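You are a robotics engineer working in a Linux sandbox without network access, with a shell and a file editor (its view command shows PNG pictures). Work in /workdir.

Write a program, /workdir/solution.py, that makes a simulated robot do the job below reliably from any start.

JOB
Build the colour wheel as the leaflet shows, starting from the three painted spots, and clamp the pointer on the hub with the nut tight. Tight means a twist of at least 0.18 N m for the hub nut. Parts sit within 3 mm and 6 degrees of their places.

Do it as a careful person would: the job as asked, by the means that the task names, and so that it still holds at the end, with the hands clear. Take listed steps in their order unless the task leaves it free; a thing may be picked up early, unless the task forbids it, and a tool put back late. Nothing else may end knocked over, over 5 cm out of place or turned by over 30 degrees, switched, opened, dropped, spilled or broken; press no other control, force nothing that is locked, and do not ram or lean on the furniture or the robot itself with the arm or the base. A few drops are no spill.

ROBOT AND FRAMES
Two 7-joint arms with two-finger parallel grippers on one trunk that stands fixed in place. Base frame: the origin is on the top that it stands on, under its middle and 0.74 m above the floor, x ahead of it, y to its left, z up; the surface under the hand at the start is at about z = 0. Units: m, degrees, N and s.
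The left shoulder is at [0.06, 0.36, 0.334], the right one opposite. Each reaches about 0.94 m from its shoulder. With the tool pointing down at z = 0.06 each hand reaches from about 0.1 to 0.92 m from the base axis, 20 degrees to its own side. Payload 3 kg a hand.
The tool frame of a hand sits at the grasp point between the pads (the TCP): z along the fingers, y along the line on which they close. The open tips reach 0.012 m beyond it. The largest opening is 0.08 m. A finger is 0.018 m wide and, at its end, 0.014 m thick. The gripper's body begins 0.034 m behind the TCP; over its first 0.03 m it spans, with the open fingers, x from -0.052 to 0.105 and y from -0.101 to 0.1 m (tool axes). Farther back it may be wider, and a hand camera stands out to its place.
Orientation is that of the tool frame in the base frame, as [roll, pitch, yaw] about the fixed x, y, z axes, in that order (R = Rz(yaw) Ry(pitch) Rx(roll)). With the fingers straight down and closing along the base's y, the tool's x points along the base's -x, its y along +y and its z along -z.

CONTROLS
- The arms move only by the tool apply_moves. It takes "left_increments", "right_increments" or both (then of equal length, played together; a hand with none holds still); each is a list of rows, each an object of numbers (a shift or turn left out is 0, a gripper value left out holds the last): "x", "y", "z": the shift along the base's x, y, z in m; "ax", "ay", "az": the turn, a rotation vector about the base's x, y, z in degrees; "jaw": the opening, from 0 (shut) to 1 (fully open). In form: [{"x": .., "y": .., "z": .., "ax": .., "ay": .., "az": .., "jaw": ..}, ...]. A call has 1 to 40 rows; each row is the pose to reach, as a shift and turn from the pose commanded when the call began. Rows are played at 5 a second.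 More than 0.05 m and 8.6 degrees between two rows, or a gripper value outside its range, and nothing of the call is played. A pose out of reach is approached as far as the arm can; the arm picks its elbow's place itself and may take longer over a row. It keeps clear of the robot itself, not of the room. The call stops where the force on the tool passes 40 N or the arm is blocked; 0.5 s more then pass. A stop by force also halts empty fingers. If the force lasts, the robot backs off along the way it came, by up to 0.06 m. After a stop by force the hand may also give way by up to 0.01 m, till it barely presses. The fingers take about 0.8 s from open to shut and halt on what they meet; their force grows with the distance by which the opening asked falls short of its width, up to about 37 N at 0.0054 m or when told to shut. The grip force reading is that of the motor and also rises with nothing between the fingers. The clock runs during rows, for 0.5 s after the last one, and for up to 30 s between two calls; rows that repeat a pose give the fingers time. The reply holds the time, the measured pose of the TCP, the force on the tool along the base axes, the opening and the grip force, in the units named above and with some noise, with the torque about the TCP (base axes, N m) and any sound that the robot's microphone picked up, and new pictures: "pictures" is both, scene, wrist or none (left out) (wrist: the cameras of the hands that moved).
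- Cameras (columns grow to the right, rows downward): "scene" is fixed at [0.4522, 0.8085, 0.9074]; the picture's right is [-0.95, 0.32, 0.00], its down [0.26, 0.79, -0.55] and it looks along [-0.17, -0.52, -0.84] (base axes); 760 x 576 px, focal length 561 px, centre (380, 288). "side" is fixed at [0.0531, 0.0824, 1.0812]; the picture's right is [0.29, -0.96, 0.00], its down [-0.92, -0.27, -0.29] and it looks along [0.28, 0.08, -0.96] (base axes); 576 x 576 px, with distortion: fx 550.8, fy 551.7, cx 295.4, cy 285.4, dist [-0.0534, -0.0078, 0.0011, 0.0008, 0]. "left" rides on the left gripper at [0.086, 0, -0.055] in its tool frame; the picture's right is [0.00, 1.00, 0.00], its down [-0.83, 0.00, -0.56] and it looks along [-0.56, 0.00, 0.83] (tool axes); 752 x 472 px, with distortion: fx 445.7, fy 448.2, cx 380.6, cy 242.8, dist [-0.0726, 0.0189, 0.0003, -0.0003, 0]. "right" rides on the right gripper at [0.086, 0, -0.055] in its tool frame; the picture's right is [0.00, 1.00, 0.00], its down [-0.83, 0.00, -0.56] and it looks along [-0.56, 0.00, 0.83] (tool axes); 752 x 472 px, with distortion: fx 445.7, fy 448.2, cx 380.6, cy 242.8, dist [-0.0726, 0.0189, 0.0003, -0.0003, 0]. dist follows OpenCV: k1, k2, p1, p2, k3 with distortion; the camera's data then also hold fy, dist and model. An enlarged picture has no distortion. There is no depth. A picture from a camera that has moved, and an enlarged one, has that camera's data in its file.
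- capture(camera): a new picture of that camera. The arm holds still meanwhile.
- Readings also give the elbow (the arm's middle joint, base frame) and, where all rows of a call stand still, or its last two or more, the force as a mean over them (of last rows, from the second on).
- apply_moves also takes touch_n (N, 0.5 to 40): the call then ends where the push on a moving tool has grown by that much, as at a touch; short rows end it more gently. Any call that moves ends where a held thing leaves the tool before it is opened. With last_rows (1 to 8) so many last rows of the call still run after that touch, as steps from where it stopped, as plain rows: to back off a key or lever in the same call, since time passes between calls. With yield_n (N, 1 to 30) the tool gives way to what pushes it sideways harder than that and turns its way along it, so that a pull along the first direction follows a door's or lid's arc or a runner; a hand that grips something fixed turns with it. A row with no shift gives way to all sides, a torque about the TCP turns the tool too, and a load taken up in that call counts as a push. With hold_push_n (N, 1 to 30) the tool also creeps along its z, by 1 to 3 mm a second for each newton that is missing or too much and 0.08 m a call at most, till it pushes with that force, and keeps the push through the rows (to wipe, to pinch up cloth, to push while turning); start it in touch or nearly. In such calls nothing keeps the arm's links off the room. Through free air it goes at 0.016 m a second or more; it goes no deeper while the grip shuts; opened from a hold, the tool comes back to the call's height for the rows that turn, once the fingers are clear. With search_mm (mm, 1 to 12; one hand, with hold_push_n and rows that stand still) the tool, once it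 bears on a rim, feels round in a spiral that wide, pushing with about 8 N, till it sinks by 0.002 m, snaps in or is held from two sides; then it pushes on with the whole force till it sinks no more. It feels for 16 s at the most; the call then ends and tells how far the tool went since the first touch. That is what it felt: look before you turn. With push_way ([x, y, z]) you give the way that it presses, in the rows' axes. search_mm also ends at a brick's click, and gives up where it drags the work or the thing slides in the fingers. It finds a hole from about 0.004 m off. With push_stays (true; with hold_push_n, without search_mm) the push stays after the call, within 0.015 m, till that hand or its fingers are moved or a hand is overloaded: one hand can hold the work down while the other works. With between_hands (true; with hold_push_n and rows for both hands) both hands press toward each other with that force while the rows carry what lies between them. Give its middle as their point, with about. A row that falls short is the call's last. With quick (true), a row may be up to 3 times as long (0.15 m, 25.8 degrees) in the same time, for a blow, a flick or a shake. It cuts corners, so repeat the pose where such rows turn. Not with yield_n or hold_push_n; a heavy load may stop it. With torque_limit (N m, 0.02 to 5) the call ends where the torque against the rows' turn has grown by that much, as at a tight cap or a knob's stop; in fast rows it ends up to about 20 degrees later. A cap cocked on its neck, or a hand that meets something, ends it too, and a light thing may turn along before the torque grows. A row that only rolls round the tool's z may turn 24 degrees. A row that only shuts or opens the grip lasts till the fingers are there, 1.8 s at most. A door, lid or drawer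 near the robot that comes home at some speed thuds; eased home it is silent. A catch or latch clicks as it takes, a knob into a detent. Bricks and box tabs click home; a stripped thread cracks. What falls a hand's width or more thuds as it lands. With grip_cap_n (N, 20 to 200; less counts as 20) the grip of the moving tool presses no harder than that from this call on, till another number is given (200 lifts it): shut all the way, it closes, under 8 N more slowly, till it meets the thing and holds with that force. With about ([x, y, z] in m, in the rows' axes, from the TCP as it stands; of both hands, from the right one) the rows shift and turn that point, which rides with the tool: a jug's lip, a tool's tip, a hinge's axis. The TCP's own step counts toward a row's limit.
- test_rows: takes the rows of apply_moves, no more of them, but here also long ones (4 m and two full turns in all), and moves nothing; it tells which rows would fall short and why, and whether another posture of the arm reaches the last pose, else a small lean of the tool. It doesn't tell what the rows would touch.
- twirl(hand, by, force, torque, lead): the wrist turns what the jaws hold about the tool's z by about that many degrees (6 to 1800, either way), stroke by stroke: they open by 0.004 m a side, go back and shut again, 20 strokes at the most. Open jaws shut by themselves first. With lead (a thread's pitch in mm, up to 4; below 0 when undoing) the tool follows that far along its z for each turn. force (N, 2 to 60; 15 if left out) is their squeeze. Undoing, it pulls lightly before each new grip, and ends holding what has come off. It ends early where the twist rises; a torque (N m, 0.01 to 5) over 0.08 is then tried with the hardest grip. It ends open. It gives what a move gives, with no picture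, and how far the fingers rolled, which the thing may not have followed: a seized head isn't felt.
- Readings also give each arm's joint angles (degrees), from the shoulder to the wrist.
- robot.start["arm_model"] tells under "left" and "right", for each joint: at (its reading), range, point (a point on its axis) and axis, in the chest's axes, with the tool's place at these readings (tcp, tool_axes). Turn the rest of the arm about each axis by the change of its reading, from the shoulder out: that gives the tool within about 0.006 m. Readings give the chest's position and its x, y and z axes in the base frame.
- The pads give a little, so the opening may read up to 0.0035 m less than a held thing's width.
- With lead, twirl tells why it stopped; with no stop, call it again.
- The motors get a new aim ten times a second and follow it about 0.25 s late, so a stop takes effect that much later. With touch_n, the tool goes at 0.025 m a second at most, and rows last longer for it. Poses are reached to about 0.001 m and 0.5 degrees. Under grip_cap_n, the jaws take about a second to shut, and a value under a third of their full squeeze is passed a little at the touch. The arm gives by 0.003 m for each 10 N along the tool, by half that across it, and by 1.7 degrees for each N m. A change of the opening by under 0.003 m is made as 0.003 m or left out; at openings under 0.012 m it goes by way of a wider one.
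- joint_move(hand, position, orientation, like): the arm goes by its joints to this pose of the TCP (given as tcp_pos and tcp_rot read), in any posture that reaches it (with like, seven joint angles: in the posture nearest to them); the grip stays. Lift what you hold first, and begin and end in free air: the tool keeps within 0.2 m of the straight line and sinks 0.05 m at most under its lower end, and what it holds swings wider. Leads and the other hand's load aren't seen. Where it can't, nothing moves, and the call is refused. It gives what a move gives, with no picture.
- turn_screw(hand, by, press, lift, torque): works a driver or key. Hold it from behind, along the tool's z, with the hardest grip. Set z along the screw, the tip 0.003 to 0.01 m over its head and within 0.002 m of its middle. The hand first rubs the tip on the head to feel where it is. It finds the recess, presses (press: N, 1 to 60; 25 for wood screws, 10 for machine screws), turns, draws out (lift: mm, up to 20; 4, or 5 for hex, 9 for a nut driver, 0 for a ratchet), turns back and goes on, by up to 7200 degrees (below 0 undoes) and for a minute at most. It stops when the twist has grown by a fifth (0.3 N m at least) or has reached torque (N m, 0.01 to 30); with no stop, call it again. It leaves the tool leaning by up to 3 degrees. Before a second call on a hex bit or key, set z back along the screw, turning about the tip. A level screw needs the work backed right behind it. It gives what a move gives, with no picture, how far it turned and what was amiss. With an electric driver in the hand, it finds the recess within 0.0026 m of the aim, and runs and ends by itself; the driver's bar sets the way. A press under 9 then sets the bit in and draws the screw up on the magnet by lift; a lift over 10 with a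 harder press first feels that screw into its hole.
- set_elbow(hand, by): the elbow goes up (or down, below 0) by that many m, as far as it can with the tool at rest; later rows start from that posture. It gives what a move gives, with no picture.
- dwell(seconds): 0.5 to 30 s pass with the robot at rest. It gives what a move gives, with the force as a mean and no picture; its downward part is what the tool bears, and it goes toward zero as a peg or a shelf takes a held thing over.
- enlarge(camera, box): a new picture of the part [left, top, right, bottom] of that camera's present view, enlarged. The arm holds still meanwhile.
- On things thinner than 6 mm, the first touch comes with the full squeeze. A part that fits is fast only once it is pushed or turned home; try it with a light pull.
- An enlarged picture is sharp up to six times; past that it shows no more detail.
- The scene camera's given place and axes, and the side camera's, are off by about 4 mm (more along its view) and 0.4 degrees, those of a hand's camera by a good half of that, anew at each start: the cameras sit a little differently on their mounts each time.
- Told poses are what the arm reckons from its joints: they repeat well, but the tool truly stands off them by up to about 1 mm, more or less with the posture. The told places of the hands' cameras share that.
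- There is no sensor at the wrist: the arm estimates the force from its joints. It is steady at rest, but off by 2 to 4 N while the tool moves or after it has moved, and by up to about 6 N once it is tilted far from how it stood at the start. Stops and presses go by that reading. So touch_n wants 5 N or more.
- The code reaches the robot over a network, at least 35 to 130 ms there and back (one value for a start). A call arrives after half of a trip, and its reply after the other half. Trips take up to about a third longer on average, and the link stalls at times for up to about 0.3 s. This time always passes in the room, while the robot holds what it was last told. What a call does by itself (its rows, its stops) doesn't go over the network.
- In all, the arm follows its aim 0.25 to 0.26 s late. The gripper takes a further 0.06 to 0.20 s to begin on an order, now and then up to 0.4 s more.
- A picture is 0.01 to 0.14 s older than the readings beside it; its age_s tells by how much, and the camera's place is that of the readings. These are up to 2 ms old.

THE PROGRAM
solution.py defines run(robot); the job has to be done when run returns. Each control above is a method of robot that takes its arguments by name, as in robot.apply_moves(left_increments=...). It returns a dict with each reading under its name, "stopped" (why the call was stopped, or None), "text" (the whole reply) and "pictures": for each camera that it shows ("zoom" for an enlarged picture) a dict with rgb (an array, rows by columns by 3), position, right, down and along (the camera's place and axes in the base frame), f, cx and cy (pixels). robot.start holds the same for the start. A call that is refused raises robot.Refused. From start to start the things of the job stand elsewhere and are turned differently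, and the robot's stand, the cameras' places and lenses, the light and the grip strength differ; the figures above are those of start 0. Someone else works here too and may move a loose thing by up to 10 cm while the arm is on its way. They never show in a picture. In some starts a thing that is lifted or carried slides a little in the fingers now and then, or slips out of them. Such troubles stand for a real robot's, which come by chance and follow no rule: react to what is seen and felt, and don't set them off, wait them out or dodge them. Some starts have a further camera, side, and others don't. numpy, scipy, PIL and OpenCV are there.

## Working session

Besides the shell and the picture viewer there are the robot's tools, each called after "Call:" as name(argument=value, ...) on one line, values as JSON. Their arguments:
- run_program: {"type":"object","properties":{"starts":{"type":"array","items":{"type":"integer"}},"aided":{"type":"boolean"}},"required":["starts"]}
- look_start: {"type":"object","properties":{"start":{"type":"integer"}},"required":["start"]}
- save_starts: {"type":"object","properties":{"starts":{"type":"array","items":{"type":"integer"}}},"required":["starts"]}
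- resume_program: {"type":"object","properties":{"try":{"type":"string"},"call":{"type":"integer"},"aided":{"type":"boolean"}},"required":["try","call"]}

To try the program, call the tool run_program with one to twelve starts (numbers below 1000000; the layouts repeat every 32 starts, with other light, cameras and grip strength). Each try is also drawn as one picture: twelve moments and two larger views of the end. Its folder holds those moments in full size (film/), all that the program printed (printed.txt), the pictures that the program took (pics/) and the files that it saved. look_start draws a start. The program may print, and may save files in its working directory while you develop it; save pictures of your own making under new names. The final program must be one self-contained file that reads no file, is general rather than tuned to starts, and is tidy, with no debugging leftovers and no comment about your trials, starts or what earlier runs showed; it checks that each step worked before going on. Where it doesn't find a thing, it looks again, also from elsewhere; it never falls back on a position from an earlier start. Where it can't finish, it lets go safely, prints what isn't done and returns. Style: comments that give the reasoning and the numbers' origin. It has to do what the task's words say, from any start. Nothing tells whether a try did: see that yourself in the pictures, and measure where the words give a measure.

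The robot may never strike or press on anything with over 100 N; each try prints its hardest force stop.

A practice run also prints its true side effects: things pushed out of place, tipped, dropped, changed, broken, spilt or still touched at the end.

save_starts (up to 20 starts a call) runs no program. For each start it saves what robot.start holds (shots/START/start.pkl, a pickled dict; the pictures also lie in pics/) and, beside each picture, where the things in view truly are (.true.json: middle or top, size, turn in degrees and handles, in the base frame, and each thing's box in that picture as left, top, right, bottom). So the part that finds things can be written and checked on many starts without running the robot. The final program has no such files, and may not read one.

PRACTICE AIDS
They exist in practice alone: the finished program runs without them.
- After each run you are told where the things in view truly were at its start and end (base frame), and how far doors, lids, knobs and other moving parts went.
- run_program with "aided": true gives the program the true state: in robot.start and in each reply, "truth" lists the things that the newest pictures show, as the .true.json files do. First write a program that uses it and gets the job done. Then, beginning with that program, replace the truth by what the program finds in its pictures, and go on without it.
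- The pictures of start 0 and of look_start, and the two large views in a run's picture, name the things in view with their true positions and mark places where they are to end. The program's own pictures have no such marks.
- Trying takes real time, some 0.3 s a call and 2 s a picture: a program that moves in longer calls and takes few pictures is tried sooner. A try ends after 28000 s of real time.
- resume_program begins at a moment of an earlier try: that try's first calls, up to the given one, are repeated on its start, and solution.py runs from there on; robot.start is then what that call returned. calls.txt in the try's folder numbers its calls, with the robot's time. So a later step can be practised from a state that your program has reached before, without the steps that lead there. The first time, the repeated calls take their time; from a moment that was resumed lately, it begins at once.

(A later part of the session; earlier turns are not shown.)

```bash
cd /workdir && for r in $(ls runs | tail -3); do echo $r; awk '/plan name=pointer/{p=1} p' runs/$r/notes.txt | grep -v -E " (part|state|align|disc|down) " | cut -c1-200 | awk '!/stroke/ || (++n%3==1) || /,.*,.*,.*fast/'; done
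```

```text
033_start1
39 77s c45 plan name=pointer arm=left cost=0.00 firm=True
43 115s c46 pick name=pointer pose=(474.9,581.8,20.2 h90.2 s0.0)
46 120s c46 shut d=-0.70 force=[-0.40 -1.30 0.30]
49 126s c46 split share=0.50 q=[-17 14 12 148 78 -2.20 73] goal=[-16 18 34 143 155 -24 40]
50 128s c46 split share=0.50 q=[-17 16 23 145 118 -13 55] goal=[-16 18 34 143 155 -24 40]
52 130s c46 held name=pointer q=0.98 pose=(355.8,300.7,80.3 h-179.8 s0.4) first=0 d=[-1.14 -0.10 0.34 0.05 0.18 0.08]
54 132s c46 held name=pointer q=1.00 pose=(355.5,299.1,70.5 h-179.9 s0.3) first=0 d=[-0.13 0.25 0.33 -0.00 -0.15 -0.12]
56 135s c46 in left=-0.58 off=[0.37 0.20 0.58 0.08 0.17 0.11] force=[0.40 -0.70 1.90] q=[-5.30 24 25 143 146 -18 50]
59 138s c46 check name=pointer q=0.97 pose=(356.4,299.3,37.9 h-179.9 s1.0) lift=0.35 d=[-0.40 0.17 -0.90 0.02 0.89 0.00] close=True
61 144s c46 check name=pointer q=0.87 pose=(355.8,300.3,39.1 h-179.9 s0.1) lift=0.33 d=[-0.21 0.25 0.32 -0.00 0.01 0.03] close=False
61 144s c47 plan name=nut arm=left cost=0.00 firm=True
64 148s c48 pick name=nut pose=(484.5,-119.5,21.6 h9.2 s0.0)
67 153s c48 shut d=-1.95 force=[-0.20 -0.60 0.80]
70 161s c48 split share=0.50 q=[38 17 -16 139 -79 0.60 -69] goal=[42 16 -37 143 -157 -26 -14]
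71 163s c48 split share=0.50 q=[41 17 -27 141 -117 -13 -44] goal=[42 16 -37 143 -157 -26 -14]
73 165s c48 held name=nut q=0.99 pose=(355.2,300.3,94.6 h-119.7 s0.1) first=0 d=[0.13 -0.18 -0.31 -0.07 -0.19 0.09]
75 167s c48 held name=nut q=1.00 pose=(355.3,300.0,78.2 h-119.6 s0.1) first=0 d=[0.12 -0.11 -0.25 -0.07 -0.11 0.07]
77 170s c48 stopped why=stopped in row 7 (left hand): the force on the tool changed by as much as was asked; the commanded pose now lies on the row's line, as far along as the tool got
77 170s c48 in left=7.60 off=[0.34 0.13 -7.60 -0.05 -0.11 0.23] force=[1.10 -1.30 1.00] q=[36 21 -32 143 -150 -21 -23]
82 176s c49 nut pose=(356.2,300.6,62.2 h7.1 s0.5) q=1.00 goal=(355.5,300.2,54.7 h-0.0 s0.1)
85 184s c49 stroke jaw=(26.00,25.70) fast=False off=[-0.13 0.03 -0.27] force=[-2.10 0.10 13] q=[34 21 -30 143 -151 -22 -164]
87 192s c49 SETBACK why=the arm fell short of its aim
93 206s c51 nut pose=(356.7,300.6,61.9 h0.8 s0.7) q=1.00 goal=(355.8,300.0,54.7 h0.0 s0.1)
104 224s c51 stroke jaw=(27.10,27.10) fast=False off=[0.17 -1.12 -3.20] force=[-0.90 1.80 12] q=[23 20 -15 141 -165 -20 -208]
114 236s c51 SETBACK why=the arm fell short of its aim
120 251s c52 nut pose=(356.0,298.6,61.1 h3.3 s0.6) q=1.00 goal=(355.2,298.1,54.6 h-0.0 s0.1)
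123 259s c52 stroke jaw=(26.20,26.20) fast=False off=[-0.30 0.54 -0.56] force=[-1.00 -1.20 14] q=[34 21 -29 143 -151 -21 -168]
135 274s c52 stroke jaw=(27.10,27.10) fast=False off=[0.10 -1.96 -2.56] force=[-1.40 6.40 12] q=[23 20 -15 141 -165 -20 -208]
145 286s c52 SETBACK why=the arm fell short of its aim
151 301s c54 nut pose=(354.6,294.5,61.0 h17.8 s0.8) q=0.97 goal=(353.6,295.0,54.8 h0.0 s0.1)
154 310s c54 stroke jaw=(25.10,25.10) fast=False off=[0.60 -0.92 -0.80] force=[-2.50 -5.20 14] q=[-32 28 57 149 121 -27 -144]
156 317s c54 SETBACK why=the arm fell short of its aim
160 328s c56 split share=0.70 q=[-5.30 8.00 20 142 112 8.30 6.90] goal=[-17 16 35 143 159 -25 6.00]
163 332s c56 nut pose=(354.7,294.2,60.0 h3.5 s0.7) q=1.00 goal=(353.6,294.8,54.4 h0.0 s0.1)
168 345s c56 SETBACK why=the arm fell short of its aim
177 421s c117 nut pose=(376.5,281.3,59.8 h6.0 s0.6) q=1.00 goal=(377.5,281.9,54.9 h0.8 s0.1)
184 438s c117 stroke jaw=(26.60,26.60) fast=False off=[-0.32 -0.02 -3.92] force=[-5.60 0.90 12] q=[-85 55 76 159 -89 53 -209]
196 452s c117 stroke jaw=(26.60,26.60) fast=False off=[-0.42 -0.02 -2.02] force=[-2.70 0.90 13] q=[-85 56 76 160 -90 54 -209]
213 469s c117 stroke jaw=(26.60,26.60,26.60,26.60,26.60,26.40,26.40,25.30,25.30,25.30,25.30) fast=False off=[-0.52 -0.92 -2.12] force=[-8.30 2.90 11] q=[-83 52 75 160 -89 50 -209]
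226 481s c117 stroke jaw=(25.30,25.30,25.30,25.30,25.30,25.30,25.30,25.30,25.30,25.30,25.30) fast=False off=[-0.42 -1.32 -1.97] force=[-6.20 7.20 17] q=[-81 47 74 160 -88 46 -210]
239 493s c117 stroke jaw=(25.30,25.30,25.30,25.30,25.30,25.30,25.30,25.30,25.30,25.30,25.30) fast=False off=[-0.52 -1.32 -1.72] force=[-0.30 -1.00 0.40] q=[-81 47 74 160 -88 46 -210]
252 505s c117 stroke jaw=(25.30,25.30,25.30,25.30,25.30,25.30,25.30,25.30,25.30,25.30,25.30) fast=False off=[-0.52 -1.32 -1.79] force=[-0.20 -1.10 0.90] q=[-81 47 74 160 -88 46 -210]
265 516s c117 stroke jaw=(25.30,25.30,25.30,25.30,25.30,25.30,25.30,25.30,25.30,25.30,25.30) fast=False off=[-0.62 -1.32 -1.79] force=[-0.30 -0.60 0.70] q=[-81 47 74 160 -88 46 -210]
278 527s c117 stroke jaw=(25.30,25.30,25.30,25.30,25.30,25.30,25.30,25.30,25.30,25.30,25.30) fast=False off=[-0.62 -1.42 -1.99] force=[-0.20 -0.50 0.80] q=[-81 47 74 160 -88 46 -210]
291 539s c117 stroke jaw=(25.30,25.30,25.30,25.30,25.30,25.30,25.30,25.30,25.30,25.30,25.30) fast=False off=[-0.62 -1.42 -2.09] force=[-0.30 -0.70 0.70] q=[-81 47 74 160 -88 46 -210]
304 551s c117 stroke jaw=(25.30,25.30,25.30,25.30,25.30,25.30,25.30,25.30,25.30,25.30,25.30) fast=False off=[-0.62 -1.42 -2.09] force=[-0.80 -0.50 0.20] q=[-81 47 74 160 -88 46 -210]
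317 562s c117 stroke jaw=(25.30,25.30,25.30,25.30,25.30,25.30,25.30,25.30,25.30,25.30,25.30) fast=False off=[-0.72 -1.42 -2.19] force=[-0.50 -0.30 0.40] q=[-81 47 74 160 -88 46 -210]
330 574s c117 stroke jaw=(25.30,25.30,25.30,25.30,25.30,25.30,25.30,25.30,25.30,25.30,25.30) fast=False off=[-0.72 -1.42 -2.19] force=[-0.70 -0.20 -0.30] q=[-81 47 74 160 -88 46 -210]
343 586s c117 stroke jaw=(25.30,25.30,25.30,25.30,25.30,25.30,25.30,25.30,25.30,25.30,25.30) fast=False off=[-0.72 -1.42 -2.29] force=[0.00 -0.10 -0.30] q=[-81 47 74 160 -88 46 -210]
356 597s c117 stroke jaw=(25.30,25.30,25.30,25.30,25.30,25.30,25.30,25.30,25.30,25.30,25.30) fast=False off=[-0.52 -1.52 -1.29] force=[0.40 -0.30 0.20] q=[-81 47 75 160 -88 46 -210]
359 600s c117 SETBACK why=the nut does not come tight on the pointer
361 603s c118 split share=0.15 q=[-86 45 78 161 -86 46 -206] goal=[-116 47 96 168 -77 58 -184]
361 603s c118 refused a=[-86 45 78 161 -86 46 -206] b=[-116 47 96 168 -77 58 -184]
367 618s c120 nut pose=(377.1,280.1,58.4 h-4.6 s0.5) q=1.00 goal=(377.7,280.5,54.7 h0.7 s0.1)
374 636s c120 stroke jaw=(26.60,26.60) fast=False off=[0.01 0.53 -2.57] force=[-2.10 1.90 14] q=[-84 53 76 159 -88 51 -209]
395 658s c120 stroke jaw=(26.60,26.60,26.60,26.60,26.60,26.60,26.60,26.60,26.40,26.40,25.30) fast=False off=[0.51 -1.47 -1.17] force=[-7.70 1.90 7.90] q=[-82 50 75 159 -89 49 -209]
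408 670s c120 stroke jaw=(25.30,25.30,25.30,25.30,25.30,25.30,25.30,25.30,25.30,25.30,25.30) fast=False off=[1.31 -1.47 -1.42] force=[-7.40 9.10 16] q=[-80 45 74 160 -88 44 -210]
421 682s c120 stroke jaw=(25.30,25.30,25.30,25.30,25.30,25.30,25.30,25.30,25.30,25.30,25.30) fast=False off=[1.31 -1.77 -1.07] force=[0.00 -0.60 -0.20] q=[-80 46 74 160 -88 44 -210]
434 694s c120 stroke jaw=(25.30,25.30,25.30,25.30,25.30,25.30,25.30,25.30,25.30,25.30,25.30) fast=False off=[1.31 -1.77 -0.99] force=[-0.40 -0.40 -0.10] q=[-80 46 74 160 -88 44 -210]
447 705s c120 stroke jaw=(25.30,25.30,25.30,25.30,25.30,25.30,25.30,25.30,25.30,25.30,25.30) fast=False off=[1.31 -1.77 -0.99] force=[-0.40 -0.40 -0.20] q=[-80 46 74 160 -88 45 -210]
460 717s c120 stroke jaw=(25.30,25.30,25.30,25.30,25.30,25.30,25.30,25.30,25.30,25.30,25.30) fast=False off=[1.31 -1.77 -1.09] force=[-0.30 -0.40 -0.10] q=[-80 46 74 160 -88 45 -210]
473 729s c120 stroke jaw=(25.30,25.30,25.30,25.30,25.30,25.30,25.30,25.30,25.30,25.30,25.30) fast=False off=[1.21 -1.77 -1.19] force=[-0.50 -0.40 -0.10] q=[-80 46 74 160 -88 45 -210]
486 740s c120 stroke jaw=(25.30,25.30,25.30,25.30,25.30,25.30,25.30,25.30,25.30,25.30,25.30) fast=False off=[1.21 -1.87 -1.19] force=[-0.60 -0.60 -0.20] q=[-80 46 74 160 -88 45 -210]
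499 752s c120 stroke jaw=(25.30,25.30,25.30,25.30,25.30,25.30,25.30,25.30,25.30,25.30,25.30) fast=False off=[1.21 -1.87 -1.29] force=[-0.50 -0.60 -0.10] q=[-80 46 74 160 -88 45 -210]
512 763s c120 stroke jaw=(25.30,25.30,25.30,25.30,25.30,25.30,25.30,25.30,25.30,25.30,25.30) fast=False off=[1.21 -1.87 -1.39] force=[-0.50 -0.50 -0.30] q=[-80 46 74 160 -88 45 -210]
525 775s c120 stroke jaw=(25.30,25.30,25.30,25.30,25.30,25.30,25.30,25.30,25.30,25.30,25.30) fast=False off=[1.21 -1.97 -0.49] force=[0.40 -1.30 0.90] q=[-80 46 74 160 -88 45 -210]
538 786s c120 stroke jaw=(25.30,25.30,25.30,25.30,25.30,25.30,25.30,25.30,25.30,25.30,25.30) fast=False off=[1.21 -1.97 -0.59] force=[0.20 -1.00 -0.30] q=[-80 46 74 160 -88 45 -210]
541 789s c120 SETBACK why=the nut does not come tight on the pointer
543 792s c120 split share=0.15 q=[-86 43 79 161 -84 45 -203] goal=[-124 44 107 168 -69 60 -164]
543 792s c120 refused a=[-86 43 79 161 -84 45 -203] b=[-124 44 107 168 -69 60 -164]
549 806s c122 nut pose=(378.9,280.6,57.9 h-4.6 s0.4) q=1.00 goal=(379.1,280.1,55.0 h0.7 s0.1)
552 815s c122 stroke jaw=(25.10,25.10) fast=False off=[0.18 -1.17 -0.63] force=[-3.90 -6.00 29] q=[-36 9.30 40 165 -40 9.50 -202]
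573 838s c122 stroke jaw=(26.40,26.40,25.30,25.30,25.30,25.30,25.30,25.30,25.30,25.30,25.30) fast=False off=[0.58 -0.57 -4.03] force=[-8.00 5.60 12] q=[-81 48 74 159 -88 46 -209]
586 849s c122 stroke jaw=(25.30,25.30,25.30,25.30,25.30,25.30,25.30,25.30,25.30,25.30,25.30) fast=False off=[0.58 -0.87 -3.88] force=[-4.20 9.40 20] q=[-80 45 73 159 -88 43 -210]
599 862s c122 stroke jaw=(25.30,25.30,25.30,25.30,25.30,25.30,25.30,25.30,25.30,25.30,25.30) fast=False off=[0.38 -0.87 -3.63] force=[-0.30 0.20 -0.10] q=[-80 46 74 159 -89 44 -210]
612 873s c122 stroke jaw=(25.30,25.30,25.30,25.30,25.30,25.30,25.30,25.30,25.30,25.30,25.30) fast=False off=[0.38 -0.87 -3.60] force=[-0.30 0.20 -0.20] q=[-80 46 74 159 -89 44 -210]
625 884s c122 stroke jaw=(25.30,25.30,25.30,25.30,25.30,25.30,25.30,25.30,25.30,25.30,25.30) fast=False off=[0.38 -0.87 -3.60] force=[-0.40 0.30 0.00] q=[-80 46 74 159 -89 44 -210]
638 896s c122 stroke jaw=(25.30,25.30,25.30,25.30,25.30,25.30,25.30,25.30,25.30,25.30,25.30) fast=False off=[0.38 -0.87 -3.70] force=[-0.50 0.20 -0.20] q=[-80 46 74 159 -89 44 -210]
651 907s c122 stroke jaw=(25.30,25.30,25.30,25.30,25.30,25.30,25.30,25.30,25.30,25.30,25.30) fast=False off=[0.28 -0.87 -3.70] force=[-0.50 0.30 -0.10] q=[-80 46 74 159 -89 45 -210]
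664 918s c122 stroke jaw=(25.30,25.30,25.30,25.30,25.30,25.30,25.30,25.30,25.30,25.30,25.30) fast=False off=[0.38 -0.97 -3.40] force=[-0.60 0.20 -0.10] q=[-80 46 74 159 -89 45 -210]
677 930s c122 stroke jaw=(25.30,25.30,25.30,25.30,25.30,25.30,25.30,25.30,25.30,25.30,25.30) fast=False off=[0.38 -0.97 -3.40] force=[-0.70 0.00 -0.20] q=[-80 46 74 159 -89 45 -210]
690 941s c122 stroke jaw=(25.30,25.30,25.30,25.30,25.30,25.30,25.30,25.30,25.30,25.30,25.30) fast=False off=[0.38 -0.97 -3.40] force=[-0.50 -0.50 -0.30] q=[-80 46 74 159 -89 45 -210]
703 952s c122 stroke jaw=(25.30,25.30,25.30,25.30,25.30,25.30,25.30,25.30,25.30,25.30,25.30) fast=False off=[0.28 -1.07 -3.10] force=[-0.20 -2.10 -0.10] q=[-80 46 74 159 -89 45 -210]
716 964s c122 stroke jaw=(25.30,25.30,25.30,25.30,25.30,25.30,25.30,25.30,25.30,25.30,25.30) fast=False off=[0.28 -1.07 -3.10] force=[-0.30 -2.20 -0.10] q=[-80 46 74 159 -89 45 -210]
719 966s c123 SETBACK why=the nut does not come tight on the pointer
721 969s c123 split share=0.30 q=[-89 40 81 161 -82 44 -202] goal=[-110 30 98 166 -67 43 -184]
721 969s c123 refused a=[-89 40 81 161 -82 44 -202] b=[-110 30 98 166 -67 43 -184]
727 983s c125 nut pose=(379.2,279.9,57.3 h-5.0 s0.5) q=1.00 goal=(379.5,279.3,54.9 h0.9 s0.1)
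730 991s c125 stroke jaw=(25.10,25.10) fast=False off=[-0.13 -1.42 -0.40] force=[-5.40 -3.70 26] q=[-29 8.50 34 166 -34 9.00 -206]
732 998s c125 SETBACK why=the arm fell short of its aim
738 1008s c126 nut pose=(377.7,279.7,57.2 h-5.9 s0.7) q=1.00 goal=(378.7,279.1,54.8 h1.0 s0.1)
758 1048s c126 stroke jaw=(26.60,26.60,26.60,26.60,26.60,26.60,26.60,26.60,26.60,26.60,26.60) fast=False off=[0.14 0.81 -3.86] force=[-2.10 2.10 11] q=[-12 8.10 20 166 -23 6.70 -96]
771 1065s c127 stroke jaw=(26.40,26.40,26.40,26.40,26.40,26.40,26.40,26.40,26.40,27.10,26.80) fast=False off=[-0.06 0.41 -5.61] force=[-4.00 -0.70 9.10] q=[-12 8.80 18 166 -28 5.90 -92]
778 1076s c127 stroke jaw=(26.80,26.00,25.30,25.30,26.40) fast=True off=[0.04 -0.79 -3.56] force=[-3.00 -1.50 6.10] q=[-1.90 7.70 12 167 -14 5.60 -47]
781 1080s c127 check name=nut q=0.92 pose=(378.7,280.2,54.8 h-127.4 s0.6) lift=-0.10 d=[-0.52 -0.45 -0.23 0.46 -0.28 -8.19] close=True
783 1083s c127 check name=pointer q=0.88 pose=(378.7,280.6,39.3 h-179.3 s0.0) lift=0.19 d=[-0.57 -0.38 0.17 -0.00 0.01 -0.14] close=False
783 1083s c127 check name=nut q=1.00 pose=(378.4,280.1,55.2 h-114.2 s0.1) lift=0.11 d=[0.01 0.20 0.11 -0.00 -0.00 5.00] close=False
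033_start20
52 94s c45 plan name=pointer arm=left cost=0.00 firm=True
56 132s c46 pick name=pointer pose=(423.8,581.0,21.7 h89.7 s3.9)
59 137s c46 shut d=-0.80 force=[1.10 -2.10 0.30]
62 143s c47 split share=0.50 q=[-15 8.70 12 157 79 -1.20 74] goal=[-23 13 45 153 152 -20 48]
63 145s c47 split share=0.70 q=[-20 12 34 154 131 -14 55] goal=[-23 13 45 153 152 -20 48]
65 147s c47 held name=pointer q=1.00 pose=(305.1,297.8,79.7 h-179.8 s0.2) first=0 d=[-0.02 0.42 -0.07 0.01 0.03 0.32]
67 149s c47 held name=pointer q=1.00 pose=(304.1,299.7,70.6 h179.7 s0.2) first=0 d=[0.17 0.15 -0.10 0.01 0.03 0.02]
69 152s c47 in left=0.54 off=[0.28 -0.02 -0.54 -0.48 0.17 -0.24] force=[-0.90 -1.50 8.10] q=[-6.10 18 32 155 136 -13 67]
72 156s c47 check name=pointer q=0.95 pose=(304.7,299.2,38.4 h-179.8 s0.4) lift=-0.02 d=[-0.08 0.05 -0.49 -0.31 0.33 0.13] close=True
75 164s c47 check name=pointer q=0.89 pose=(305.7,299.7,38.6 h-179.7 s0.1) lift=0.14 d=[-0.84 0.12 0.09 0.00 0.03 0.26] close=False
75 164s c48 plan name=nut arm=left cost=0.00 firm=True
78 169s c49 pick name=nut pose=(467.7,37.1,21.3 h4.8 s0.0)
81 173s c49 shut d=-0.75 force=[-0.40 -1.50 -0.60]
84 179s c49 split share=0.50 q=[54 14 -28 146 -76 1.20 30] goal=[60 12 -54 153 -154 -22 42]
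85 181s c49 split share=0.50 q=[60 14 -44 150 -112 -11 34] goal=[60 12 -54 153 -154 -22 42]
87 184s c49 held name=nut q=0.93 pose=(304.5,298.9,94.1 h-119.8 s0.4) first=30 d=[0.94 0.16 -0.72 -0.12 0.29 0.04]
89 186s c49 held name=nut q=1.00 pose=(305.3,298.6,78.5 h-120.2 s0.3) first=0 d=[0.67 0.09 -0.08 -0.05 0.01 0.01]
91 188s c49 stopped why=stopped in row 7 (left hand): the force on the tool changed by as much as was asked; the commanded pose now lies on the row's line, as far along as the tool got
91 188s c49 in left=7.06 off=[-0.21 -0.03 -7.06 -0.06 0.18 0.13] force=[1.20 -2.50 1.60] q=[45 16 -43 154 -140 -17 25]
96 200s c50 split share=0.70 q=[54 32 4.00 101 -2.40 47 -91] goal=[69 44 0.75 89 -0.69 47 -110]
97 202s c50 split share=0.70 q=[66 40 0.20 93 0.00 47 -105] goal=[69 44 0.75 89 -0.69 47 -110]
98 203s c50 split share=0.50 q=[66 42 1.50 91 -1.10 47 -107] goal=[69 44 0.75 89 -0.69 47 -110]
99 205s c50 split share=0.15 q=[66 42 1.70 91 -1.20 47 -107] goal=[69 44 0.75 89 -0.69 47 -110]
99 205s c50 refused a=[66 42 1.70 91 -1.20 47 -107] b=[69 44 0.75 89 -0.69 47 -110]
< truncated lines 124-177 >
...]
344 504s c56 refused a=[60 43 9.90 90 -5.50 49 -90] b=[68 43 1.10 90 -1.04 47 -110]
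345 505s c56 split share=0.15 q=[59 43 11 89 -7.30 49 -96] goal=[68 43 1.10 90 -1.04 47 -140]
346 507s c56 split share=0.15 q=[60 43 10 89 -7.10 49 -102] goal=[68 43 1.10 90 -1.04 47 -140]
347 508s c56 split share=0.15 q=[59 44 11 89 -8.20 49 -107] goal=[68 43 1.10 90 -1.04 47 -140]
348 509s c56 split share=0.15 q=[59 44 12 89 -9.30 49 -111] goal=[68 43 1.10 90 -1.04 47 -140]
349 510s c56 split share=0.30 q=[60 44 11 89 -8.70 49 -118] goal=[68 43 1.10 90 -1.04 47 -140]
349 510s c56 refused a=[60 44 11 89 -8.70 49 -118] b=[68 43 1.10 90 -1.04 47 -140]
349 510s c56 refused a=[60 44 11 89 -8.70 49 -118] b=[68 43 1.10 90 -1.04 47 -170]
349 510s c56 refused a=[60 44 11 89 -8.70 49 -118] b=[68 43 1.10 90 -1.04 47 -80]
349 510s c56 refused a=[60 44 11 89 -8.70 49 -118] b=[68 43 1.10 90 -1.04 47 -200]
353 517s c56 nut pose=(308.8,296.6,59.5 h1.9 s0.7) q=1.00 goal=(307.6,296.7,54.2 h-0.0 s0.1)
356 525s c56 stroke jaw=(26.30,25.20) fast=False off=[1.58 0.52 0.29] force=[3.00 -2.70 7.40] q=[37 57 41 86 -43 53 90]
358 530s c56 SETBACK why=the arm fell short of its aim
362 539s c57 split share=0.70 q=[62 46 5.70 79 3.70 61 -58] goal=[68 43 1.28 90 -1.19 47 -110]
363 540s c57 split share=0.30 q=[62 45 6.40 82 0.60 57 -73] goal=[68 43 1.28 90 -1.19 47 -110]
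364 541s c57 split share=0.15 q=[62 45 7.30 84 -1.00 55 -78] goal=[68 43 1.28 90 -1.19 47 -110]
364 541s c57 refused a=[62 45 7.30 84 -1.00 55 -78] b=[68 43 1.28 90 -1.19 47 -110]
364 541s c57 refused a=[62 45 7.30 84 -1.00 55 -78] b=[68 43 1.27 90 -1.19 47 -140]
364 541s c58 refused a=[62 45 7.30 84 -1.00 55 -78] b=[68 43 1.27 90 -1.19 47 -170]
364 541s c58 refused a=[62 45 7.30 84 -1.00 55 -78] b=[68 43 1.28 90 -1.19 47 -80]
364 541s c58 refused a=[62 45 7.30 84 -1.00 55 -78] b=[68 43 1.27 90 -1.19 47 -200]
368 548s c58 nut pose=(308.7,296.3,58.6 h-6.8 s0.7) q=1.00 goal=(307.8,296.3,54.2 h-0.0 s0.1)
379 567s c58 stroke jaw=(25.60,25.60) fast=False off=[0.07 -0.48 -3.35] force=[-1.40 -3.60 8.30] q=[81 49 -14 89 15 44 119]
382 571s c58 stopped why=stopped in row 2 (right hand): the arm was blocked (forearm on the other arm); the commanded pose is now the measured one
383 572s c58 stopped why=stopped in row 2 (right hand): the arm was blocked (forearm on the other arm); the commanded pose is now the measured one
386 575s c58 stopped why=stopped in row 2 (right hand): the arm was blocked (forearm on the other arm); the commanded pose is now the measured one
390 580s c58 stopped why=stopped in row 2 (left hand): the arm was blocked (upper arm on the other arm); the commanded pose is now the measured one
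400 588s c58 stroke jaw=(25.60,25.60,25.60,25.60,25.60,25.60,25.60,25.60,25.60,25.60,25.60) fast=False off=[1.57 -1.88 -1.35] force=[-0.40 1.70 -0.10] q=[83 49 -17 89 17 45 119]
403 592s c58 stopped why=stopped in row 2 (right hand): the arm was blocked (forearm on the other arm); the commanded pose is now the measured one
413 599s c58 stroke jaw=(25.60,25.60,25.60,25.60,25.60,25.60,25.60,25.60,25.60,25.60,25.60) fast=False off=[2.07 -2.48 -0.90] force=[-1.60 1.80 0.70] q=[84 49 -17 89 18 45 119]
416 602s c58 stopped why=stopped in row 2 (left hand): the arm was blocked (arm near the other arm); the commanded pose is now the measured one
426 610s c58 stroke jaw=(25.60,25.60,25.60,25.60,25.60,25.60,25.60,25.60,25.60,25.60,25.60) fast=False off=[2.17 -2.58 -0.55] force=[-0.70 1.10 0.00] q=[84 49 -17 89 18 45 119]
429 614s c58 stopped why=stopped in row 2 (right hand): the arm was blocked (forearm on the other arm); the commanded pose is now the measured one
439 622s c58 stroke jaw=(25.60,25.60,25.60,25.60,25.60,25.60,25.60,25.60,25.60,25.60,25.60) fast=False off=[2.57 -3.18 -0.68] force=[-0.90 0.10 0.70] q=[84 49 -18 89 18 45 118]
441 624s c58 SETBACK why=the arm fell short of its aim
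446 633s c59 split share=0.70 q=[65 45 1.90 80 7.10 60 -40] goal=[70 43 -1.70 90 1.61 47 -82]
447 636s c59 split share=0.30 q=[64 45 3.60 83 2.90 56 -51] goal=[70 43 -1.70 90 1.61 47 -82]
448 638s c59 split share=0.15 q=[64 44 4.20 84 1.30 55 -55] goal=[70 43 -1.70 90 1.61 47 -82]
449 639s c59 split share=0.15 q=[64 44 4.80 84 0.10 54 -58] goal=[70 43 -1.70 90 1.61 47 -82]
449 639s c59 refused a=[64 44 4.80 84 0.10 54 -58] b=[70 43 -1.70 90 1.61 47 -82]
449 639s c59 refused a=[64 44 4.80 84 0.10 54 -58] b=[70 43 -1.70 90 1.62 47 -112]
449 639s c59 refused a=[64 44 4.80 84 0.10 54 -58] b=[70 43 -1.70 90 1.62 47 -142]
449 639s c60 refused a=[64 44 4.80 84 0.10 54 -58] b=[70 43 -1.70 90 1.62 47 -172]
449 639s c60 refused a=[64 44 4.80 84 0.10 54 -58] b=[70 43 -1.70 90 1.62 47 -202]
453 646s c60 nut pose=(312.9,292.5,57.9 h-2.0 s0.6) q=1.00 goal=(312.1,293.0,54.1 h-0.0 s0.1)
462 677s c60 SETBACK why=the arm fell short of its aim
467 686s c61 split share=0.70 q=[65 35 3.00 100 -11 36 -141] goal=[70 43 -1.75 90 1.66 47 -142]
468 687s c61 split share=0.70 q=[67 41 1.30 93 -3.50 43 -141] goal=[70 43 -1.75 90 1.66 47 -142]
469 688s c61 split share=0.30 q=[67 41 1.50 93 -3.20 44 -140] goal=[70 43 -1.75 90 1.66 47 -142]
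470 689s c61 split share=0.15 q=[67 42 1.60 92 -3.00 44 -140] goal=[70 43 -1.75 90 1.66 47 -142]
471 690s c61 split share=0.15 q=[67 42 1.60 92 -3.10 44 -140] goal=[70 43 -1.75 90 1.66 47 -142]
471 690s c61 refused a=[67 42 1.60 92 -3.10 44 -140] b=[70 43 -1.75 90 1.66 47 -142]
471 690s c61 refused a=[67 42 1.60 92 -3.10 44 -140] b=[70 43 -1.75 90 1.67 47 -172]
472 692s c61 split share=0.15 q=[66 42 3.70 92 -4.60 45 -134] goal=[70 43 -1.75 90 1.66 47 -112]
473 693s c61 split share=0.30 q=[65 42 4.10 91 -5.10 46 -126] goal=[70 43 -1.75 90 1.66 47 -112]
474 695s c61 split share=0.15 q=[66 42 3.70 91 -4.70 46 -124] goal=[70 43 -1.75 90 1.66 47 -112]
474 695s c61 refused a=[66 42 3.70 91 -4.70 46 -124] b=[70 43 -1.75 90 1.66 47 -112]
474 695s c61 refused a=[66 42 3.70 91 -4.70 46 -124] b=[70 43 -1.75 90 1.66 47 -82]
475 697s c61 split share=0.15 q=[64 42 6.10 91 -7.10 46 -134] goal=[70 43 -1.76 90 1.67 47 -202]
475 697s c61 refused a=[64 42 6.10 91 -7.10 46 -134] b=[70 43 -1.76 90 1.67 47 -202]
479 702s c62 nut pose=(312.2,293.6,56.8 h5.2 s0.7) q=1.00 goal=(311.9,293.1,54.5 h-0.1 s0.2)
482 710s c62 stroke jaw=(25.60,25.60) fast=False off=[0.30 0.78 -1.52] force=[0.80 1.90 5.60] q=[42 54 33 87 -36 50 23]
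488 729s c62 SETBACK why=the arm fell short of its aim
490 732s c62 split share=0.70 q=[65 36 -4.40 89 31 60 85] goal=[59 31 -2.11 88 39 67 70]
493 738s c63 split share=0.70 q=[65 39 1.00 91 10 52 -35] goal=[68 42 1.58 92 -1.43 46 -80]
494 740s c63 split share=0.50 q=[64 40 4.40 92 1.90 49 -56] goal=[68 42 1.58 92 -1.43 46 -80]
495 741s c63 split share=0.50 q=[65 42 4.10 91 -0.70 48 -68] goal=[68 42 1.58 92 -1.43 46 -80]
496 742s c63 split share=0.30 q=[65 42 4.60 91 -2.10 47 -71] goal=[68 42 1.58 92 -1.43 46 -80]
496 742s c63 refused a=[65 42 4.60 91 -2.10 47 -71] b=[68 42 1.58 92 -1.43 46 -80]
496 742s c63 refused a=[65 42 4.60 91 -2.10 47 -71] b=[68 42 1.58 92 -1.43 46 -110]
496 742s c63 refused a=[65 42 4.60 91 -2.10 47 -71] b=[68 42 1.58 92 -1.43 46 -140]
496 742s c63 refused a=[65 42 4.60 91 -2.10 47 -71] b=[68 42 1.57 92 -1.42 46 -170]
496 742s c63 refused a=[65 42 4.60 91 -2.10 47 -71] b=[68 42 1.57 92 -1.42 46 -200]
500 750s c63 nut pose=(309.8,288.4,56.0 h7.4 s0.8) q=1.00 goal=(308.7,289.0,54.2 h-0.1 s0.1)
516 770s c63 stroke jaw=(26.60,26.60,26.60,26.60,26.60,26.60,26.60,26.60,26.60,26.60,26.60) fast=False off=[0.25 0.24 -3.78] force=[-2.30 -4.00 8.00] q=[84 49 -18 90 19 44 119]
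529 782s c63 stroke jaw=(26.60,26.30,26.30,26.30,26.30,26.30,26.30,26.30,26.30,26.30,26.30) fast=False off=[0.25 0.44 -3.53] force=[-2.50 -4.50 7.60] q=[86 49 -20 90 21 44 119]
542 793s c64 stroke jaw=(25.60,25.60,25.60,25.60,25.60,25.60,25.60,25.60,25.60,25.60,25.60) fast=False off=[0.75 -0.16 -3.68] force=[-1.50 -2.20 7.30] q=[87 50 -21 90 23 44 119]
545 797s c64 stopped why=stopped in row 2 (left hand): the arm was blocked (arm near the other arm); the commanded pose is now the measured one
555 805s c64 stroke jaw=(25.60,25.60,25.60,25.60,25.60,25.60,25.60,25.60,25.60,25.60,25.60) fast=False off=[0.75 -0.26 -3.33] force=[0.50 -0.70 0.20] q=[87 50 -21 90 23 44 119]
558 809s c64 stopped why=stopped in row 2 (right hand): the arm was blocked; the commanded pose is now the measured one
568 817s c64 stroke jaw=(25.60,25.60,25.60,25.60,25.60,25.60,25.60,25.60,25.60,25.60,25.60) fast=False off=[1.25 -0.36 -3.61] force=[0.00 0.40 1.70] q=[87 50 -22 90 24 44 119]
571 820s c64 stopped why=stopped in row 2 (left hand): the arm was blocked (upper arm on the other arm); the commanded pose is now the measured one
581 828s c64 stroke jaw=(25.60,25.60,25.60,25.60,25.60,25.60,25.60,25.60,25.60,25.60,25.60) fast=False off=[1.25 -0.36 -3.61] force=[-0.30 -0.50 0.40] q=[87 50 -22 90 24 44 119]
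584 832s c64 stopped why=stopped in row 2 (right hand): the arm was blocked (forearm on the other arm); the commanded pose is now the measured one
594 840s c64 stroke jaw=(25.60,25.60,25.60,25.60,25.60,25.60,25.60,25.60,25.60,25.60,25.60) fast=False off=[2.15 -1.36 -3.51] force=[-0.50 -0.40 0.70] q=[88 50 -23 90 25 45 119]
596 842s c64 SETBACK why=the arm fell short of its aim
600 850s c65 split share=0.70 q=[66 38 -0.20 92 12 52 -36] goal=[70 42 -1.71 92 1.62 46 -82]
601 852s c65 split share=0.50 q=[66 40 1.00 92 5.00 48 -58] goal=[70 42 -1.71 92 1.62 46 -82]
602 853s c65 split share=0.50 q=[66 41 2.70 92 0.60 48 -68] goal=[70 42 -1.71 92 1.62 46 -82]
603 854s c65 split share=0.30 q=[66 41 3.10 92 -0.90 47 -71] goal=[70 42 -1.71 92 1.62 46 -82]
604 855s c65 split share=0.30 q=[66 42 3.50 92 -1.90 47 -74] goal=[70 42 -1.71 92 1.62 46 -82]
604 855s c65 refused a=[66 42 3.50 92 -1.90 47 -74] b=[70 42 -1.71 92 1.62 46 -82]
605 856s c65 split share=0.30 q=[65 42 4.20 92 -3.20 46 -84] goal=[70 42 -1.71 92 1.62 46 -112]
606 858s c65 split share=0.50 q=[66 42 3.40 92 -2.90 46 -97] goal=[70 42 -1.71 92 1.62 46 -112]
607 859s c65 split share=0.30 q=[65 42 4.20 92 -3.70 46 -100] goal=[70 42 -1.71 92 1.62 46 -112]
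608 860s c65 split share=0.15 q=[65 42 4.50 92 -4.00 46 -101] goal=[70 42 -1.71 92 1.62 46 -112]
609 861s c65 split share=0.15 q=[65 42 4.70 92 -4.20 46 -102] goal=[70 42 -1.71 92 1.62 46 -112]
609 861s c65 refused a=[65 42 4.70 92 -4.20 46 -102] b=[70 42 -1.71 92 1.62 46 -112]
610 863s c65 split share=0.50 q=[65 42 4.30 92 -3.90 46 -121] goal=[70 42 -1.71 92 1.62 46 -142]
611 864s c65 split share=0.50 q=[65 42 3.90 92 -3.50 46 -130] goal=[70 42 -1.71 92 1.62 46 -142]
612 865s c65 split share=0.50 q=[65 42 4.90 92 -4.50 46 -134] goal=[70 42 -1.71 92 1.62 46 -142]
613 866s c65 split share=0.50 q=[64 42 5.30 92 -5.00 46 -136] goal=[70 42 -1.71 92 1.62 46 -142]
614 867s c65 split share=0.30 q=[66 42 3.40 92 -3.00 46 -138] goal=[70 42 -1.71 92 1.62 46 -142]
614 867s c65 refused a=[66 42 3.40 92 -3.00 46 -138] b=[70 42 -1.71 92 1.62 46 -142]
615 869s c65 split share=0.50 q=[65 42 4.60 92 -4.40 46 -153] goal=[70 42 -1.71 92 1.62 46 -172]
616 870s c65 split share=0.30 q=[64 42 5.60 92 -5.40 46 -157] goal=[70 42 -1.71 92 1.62 46 -172]
617 871s c65 split share=0.30 q=[66 42 3.00 92 -2.70 46 -162] goal=[70 42 -1.71 92 1.62 46 -172]
617 871s c65 refused a=[66 42 3.00 92 -2.70 46 -162] b=[70 42 -1.71 92 1.62 46 -172]
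618 873s c65 split share=0.50 q=[65 42 4.00 92 -3.90 46 -180] goal=[70 42 -1.72 92 1.62 46 -202]
619 874s c65 split share=0.70 q=[66 42 3.30 92 -3.20 46 -194] goal=[70 42 -1.72 92 1.62 46 -202]
620 875s c65 split share=0.70 q=[65 42 4.10 92 -4.00 46 -197] goal=[70 42 -1.72 92 1.62 46 -202]
621 876s c65 split share=0.70 q=[65 42 4.40 92 -4.30 46 -198] goal=[70 42 -1.72 92 1.62 46 -202]
622 877s c65 split share=0.70 q=[65 42 4.50 92 -4.40 46 -198] goal=[70 42 -1.72 92 1.62 46 -202]
622 877s c65 refused a=[65 42 4.50 92 -4.40 46 -198] b=[70 42 -1.72 92 1.62 46 -202]
626 883s c65 nut pose=(311.5,286.8,55.3 h-8.2 s0.8) q=1.00 goal=(310.6,287.4,54.2 h-0.1 s0.1)
638 896s c65 stroke jaw=(27.40,27.40,27.40,27.40,27.40,27.40,27.40,27.40,27.40,27.40,27.40) fast=False off=[-0.91 -0.12 -0.78] force=[-3.40 -3.80 6.60] q=[35 57 42 89 -45 52 41]
651 912s c65 stroke jaw=(27.40,27.40,27.40,27.40,27.40,27.40,27.40,27.40,27.40,27.40,27.40) fast=False off=[-0.91 -0.12 -3.83] force=[-6.00 -4.00 5.90] q=[36 57 40 88 -44 52 41]
664 928s c65 stroke jaw=(27.40,27.40,27.40,27.40,27.40,27.40,27.40,27.00,25.90,25.60,25.60) fast=False off=[1.59 0.18 -5.08] force=[0.90 -3.30 6.30] q=[37 57 40 88 -43 51 39]
671 937s c66 check name=nut q=1.00 pose=(312.7,285.2,54.3 h-128.3 s1.3) lift=0.35 d=[0.33 0.98 0.07 -1.19 0.03 -6.72] close=True
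673 941s c66 check name=pointer q=0.88 pose=(311.9,285.7,38.5 h178.1 s0.0) lift=0.08 d=[-0.49 -0.34 0.07 0.00 0.00 -0.31] close=False
673 941s c66 check name=nut q=1.00 pose=(311.5,285.4,54.6 h-118.8 s0.0) lift=0.16 d=[-0.09 0.13 0.16 -0.00 -0.00 2.84] close=False
033_start8
38 80s c45 plan name=pointer arm=left cost=30.00 firm=True
42 117s c47 pick name=pointer pose=(424.6,481.5,20.3 h90.0 s0.0)
45 122s c47 shut d=-0.90 force=[1.50 -2.30 3.80]
48 128s c47 split share=0.70 q=[32 4.90 5.70 161 105 -4.30 92] goal=[56 6.28 -0.06 160 135 -12 100]
50 130s c47 held name=pointer q=1.00 pose=(272.6,207.0,79.0 h-179.8 s0.1) first=0 d=[-1.16 0.71 0.38 -0.02 0.28 -0.08]
52 132s c47 held name=pointer q=0.98 pose=(271.6,207.7,71.7 h-179.8 s0.2) first=0 d=[0.15 -0.18 0.07 -0.01 -0.31 0.03]
54 136s c47 in left=-0.24 off=[-0.42 0.49 0.17 0.26 0.04 -0.22] force=[1.90 -3.10 3.40] q=[84 17 -26 158 139 -2.10 101]
57 139s c47 check name=pointer q=0.99 pose=(270.9,206.8,39.1 h-179.4 s0.8) lift=1.46 d=[0.36 0.42 0.32 -0.01 0.81 0.26] close=True
59 144s c47 check name=pointer q=0.94 pose=(271.3,207.1,38.8 h-179.4 s0.2) lift=0.58 d=[0.33 0.39 0.57 0.00 -0.01 0.31] close=False
59 144s c48 plan name=nut arm=left cost=0.00 firm=True
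63 149s c49 pick name=nut pose=(477.6,-113.3,17.0 h-6.3 s0.0)
66 154s c49 shut d=0.25 force=[0.30 -2.20 1.60]
69 161s c49 split share=0.50 q=[64 14 -24 146 -75 1.50 -27] goal=[77 13 -49 151 -155 -23 6.00]
70 163s c49 split share=0.50 q=[71 13 -37 149 -112 -11 -14] goal=[77 13 -49 151 -155 -23 6.00]
72 166s c49 held name=nut q=1.00 pose=(270.7,206.9,94.7 h-149.7 s0.6) first=0 d=[1.09 -0.21 0.07 -0.12 -0.58 -0.00]
74 167s c49 held name=nut q=1.00 pose=(271.0,207.4,78.4 h-149.7 s1.0) first=0 d=[0.41 0.23 -0.15 -0.13 -0.40 -0.02]
76 170s c49 stopped why=stopped in row 6 (left hand): the force on the tool changed by as much as was asked; the commanded pose now lies on the row's line, as far along as the tool got
76 170s c49 in left=4.88 off=[0.42 0.27 -4.88 -0.02 -0.08 -0.07] force=[-0.80 -2.10 1.80] q=[65 17 -39 152 -144 -17 -7.00]
82 184s c50 nut pose=(272.3,206.6,62.0 h-178.0 s1.1) q=1.00 goal=(271.5,207.4,54.6 h-179.4 s0.1)
85 192s c50 stroke jaw=(25.40,25.40) fast=False off=[-1.42 1.34 -1.30] force=[-1.70 2.60 10] q=[100 39 -30 113 31 37 77]
87 196s c50 SETBACK why=the arm fell short of its aim
```

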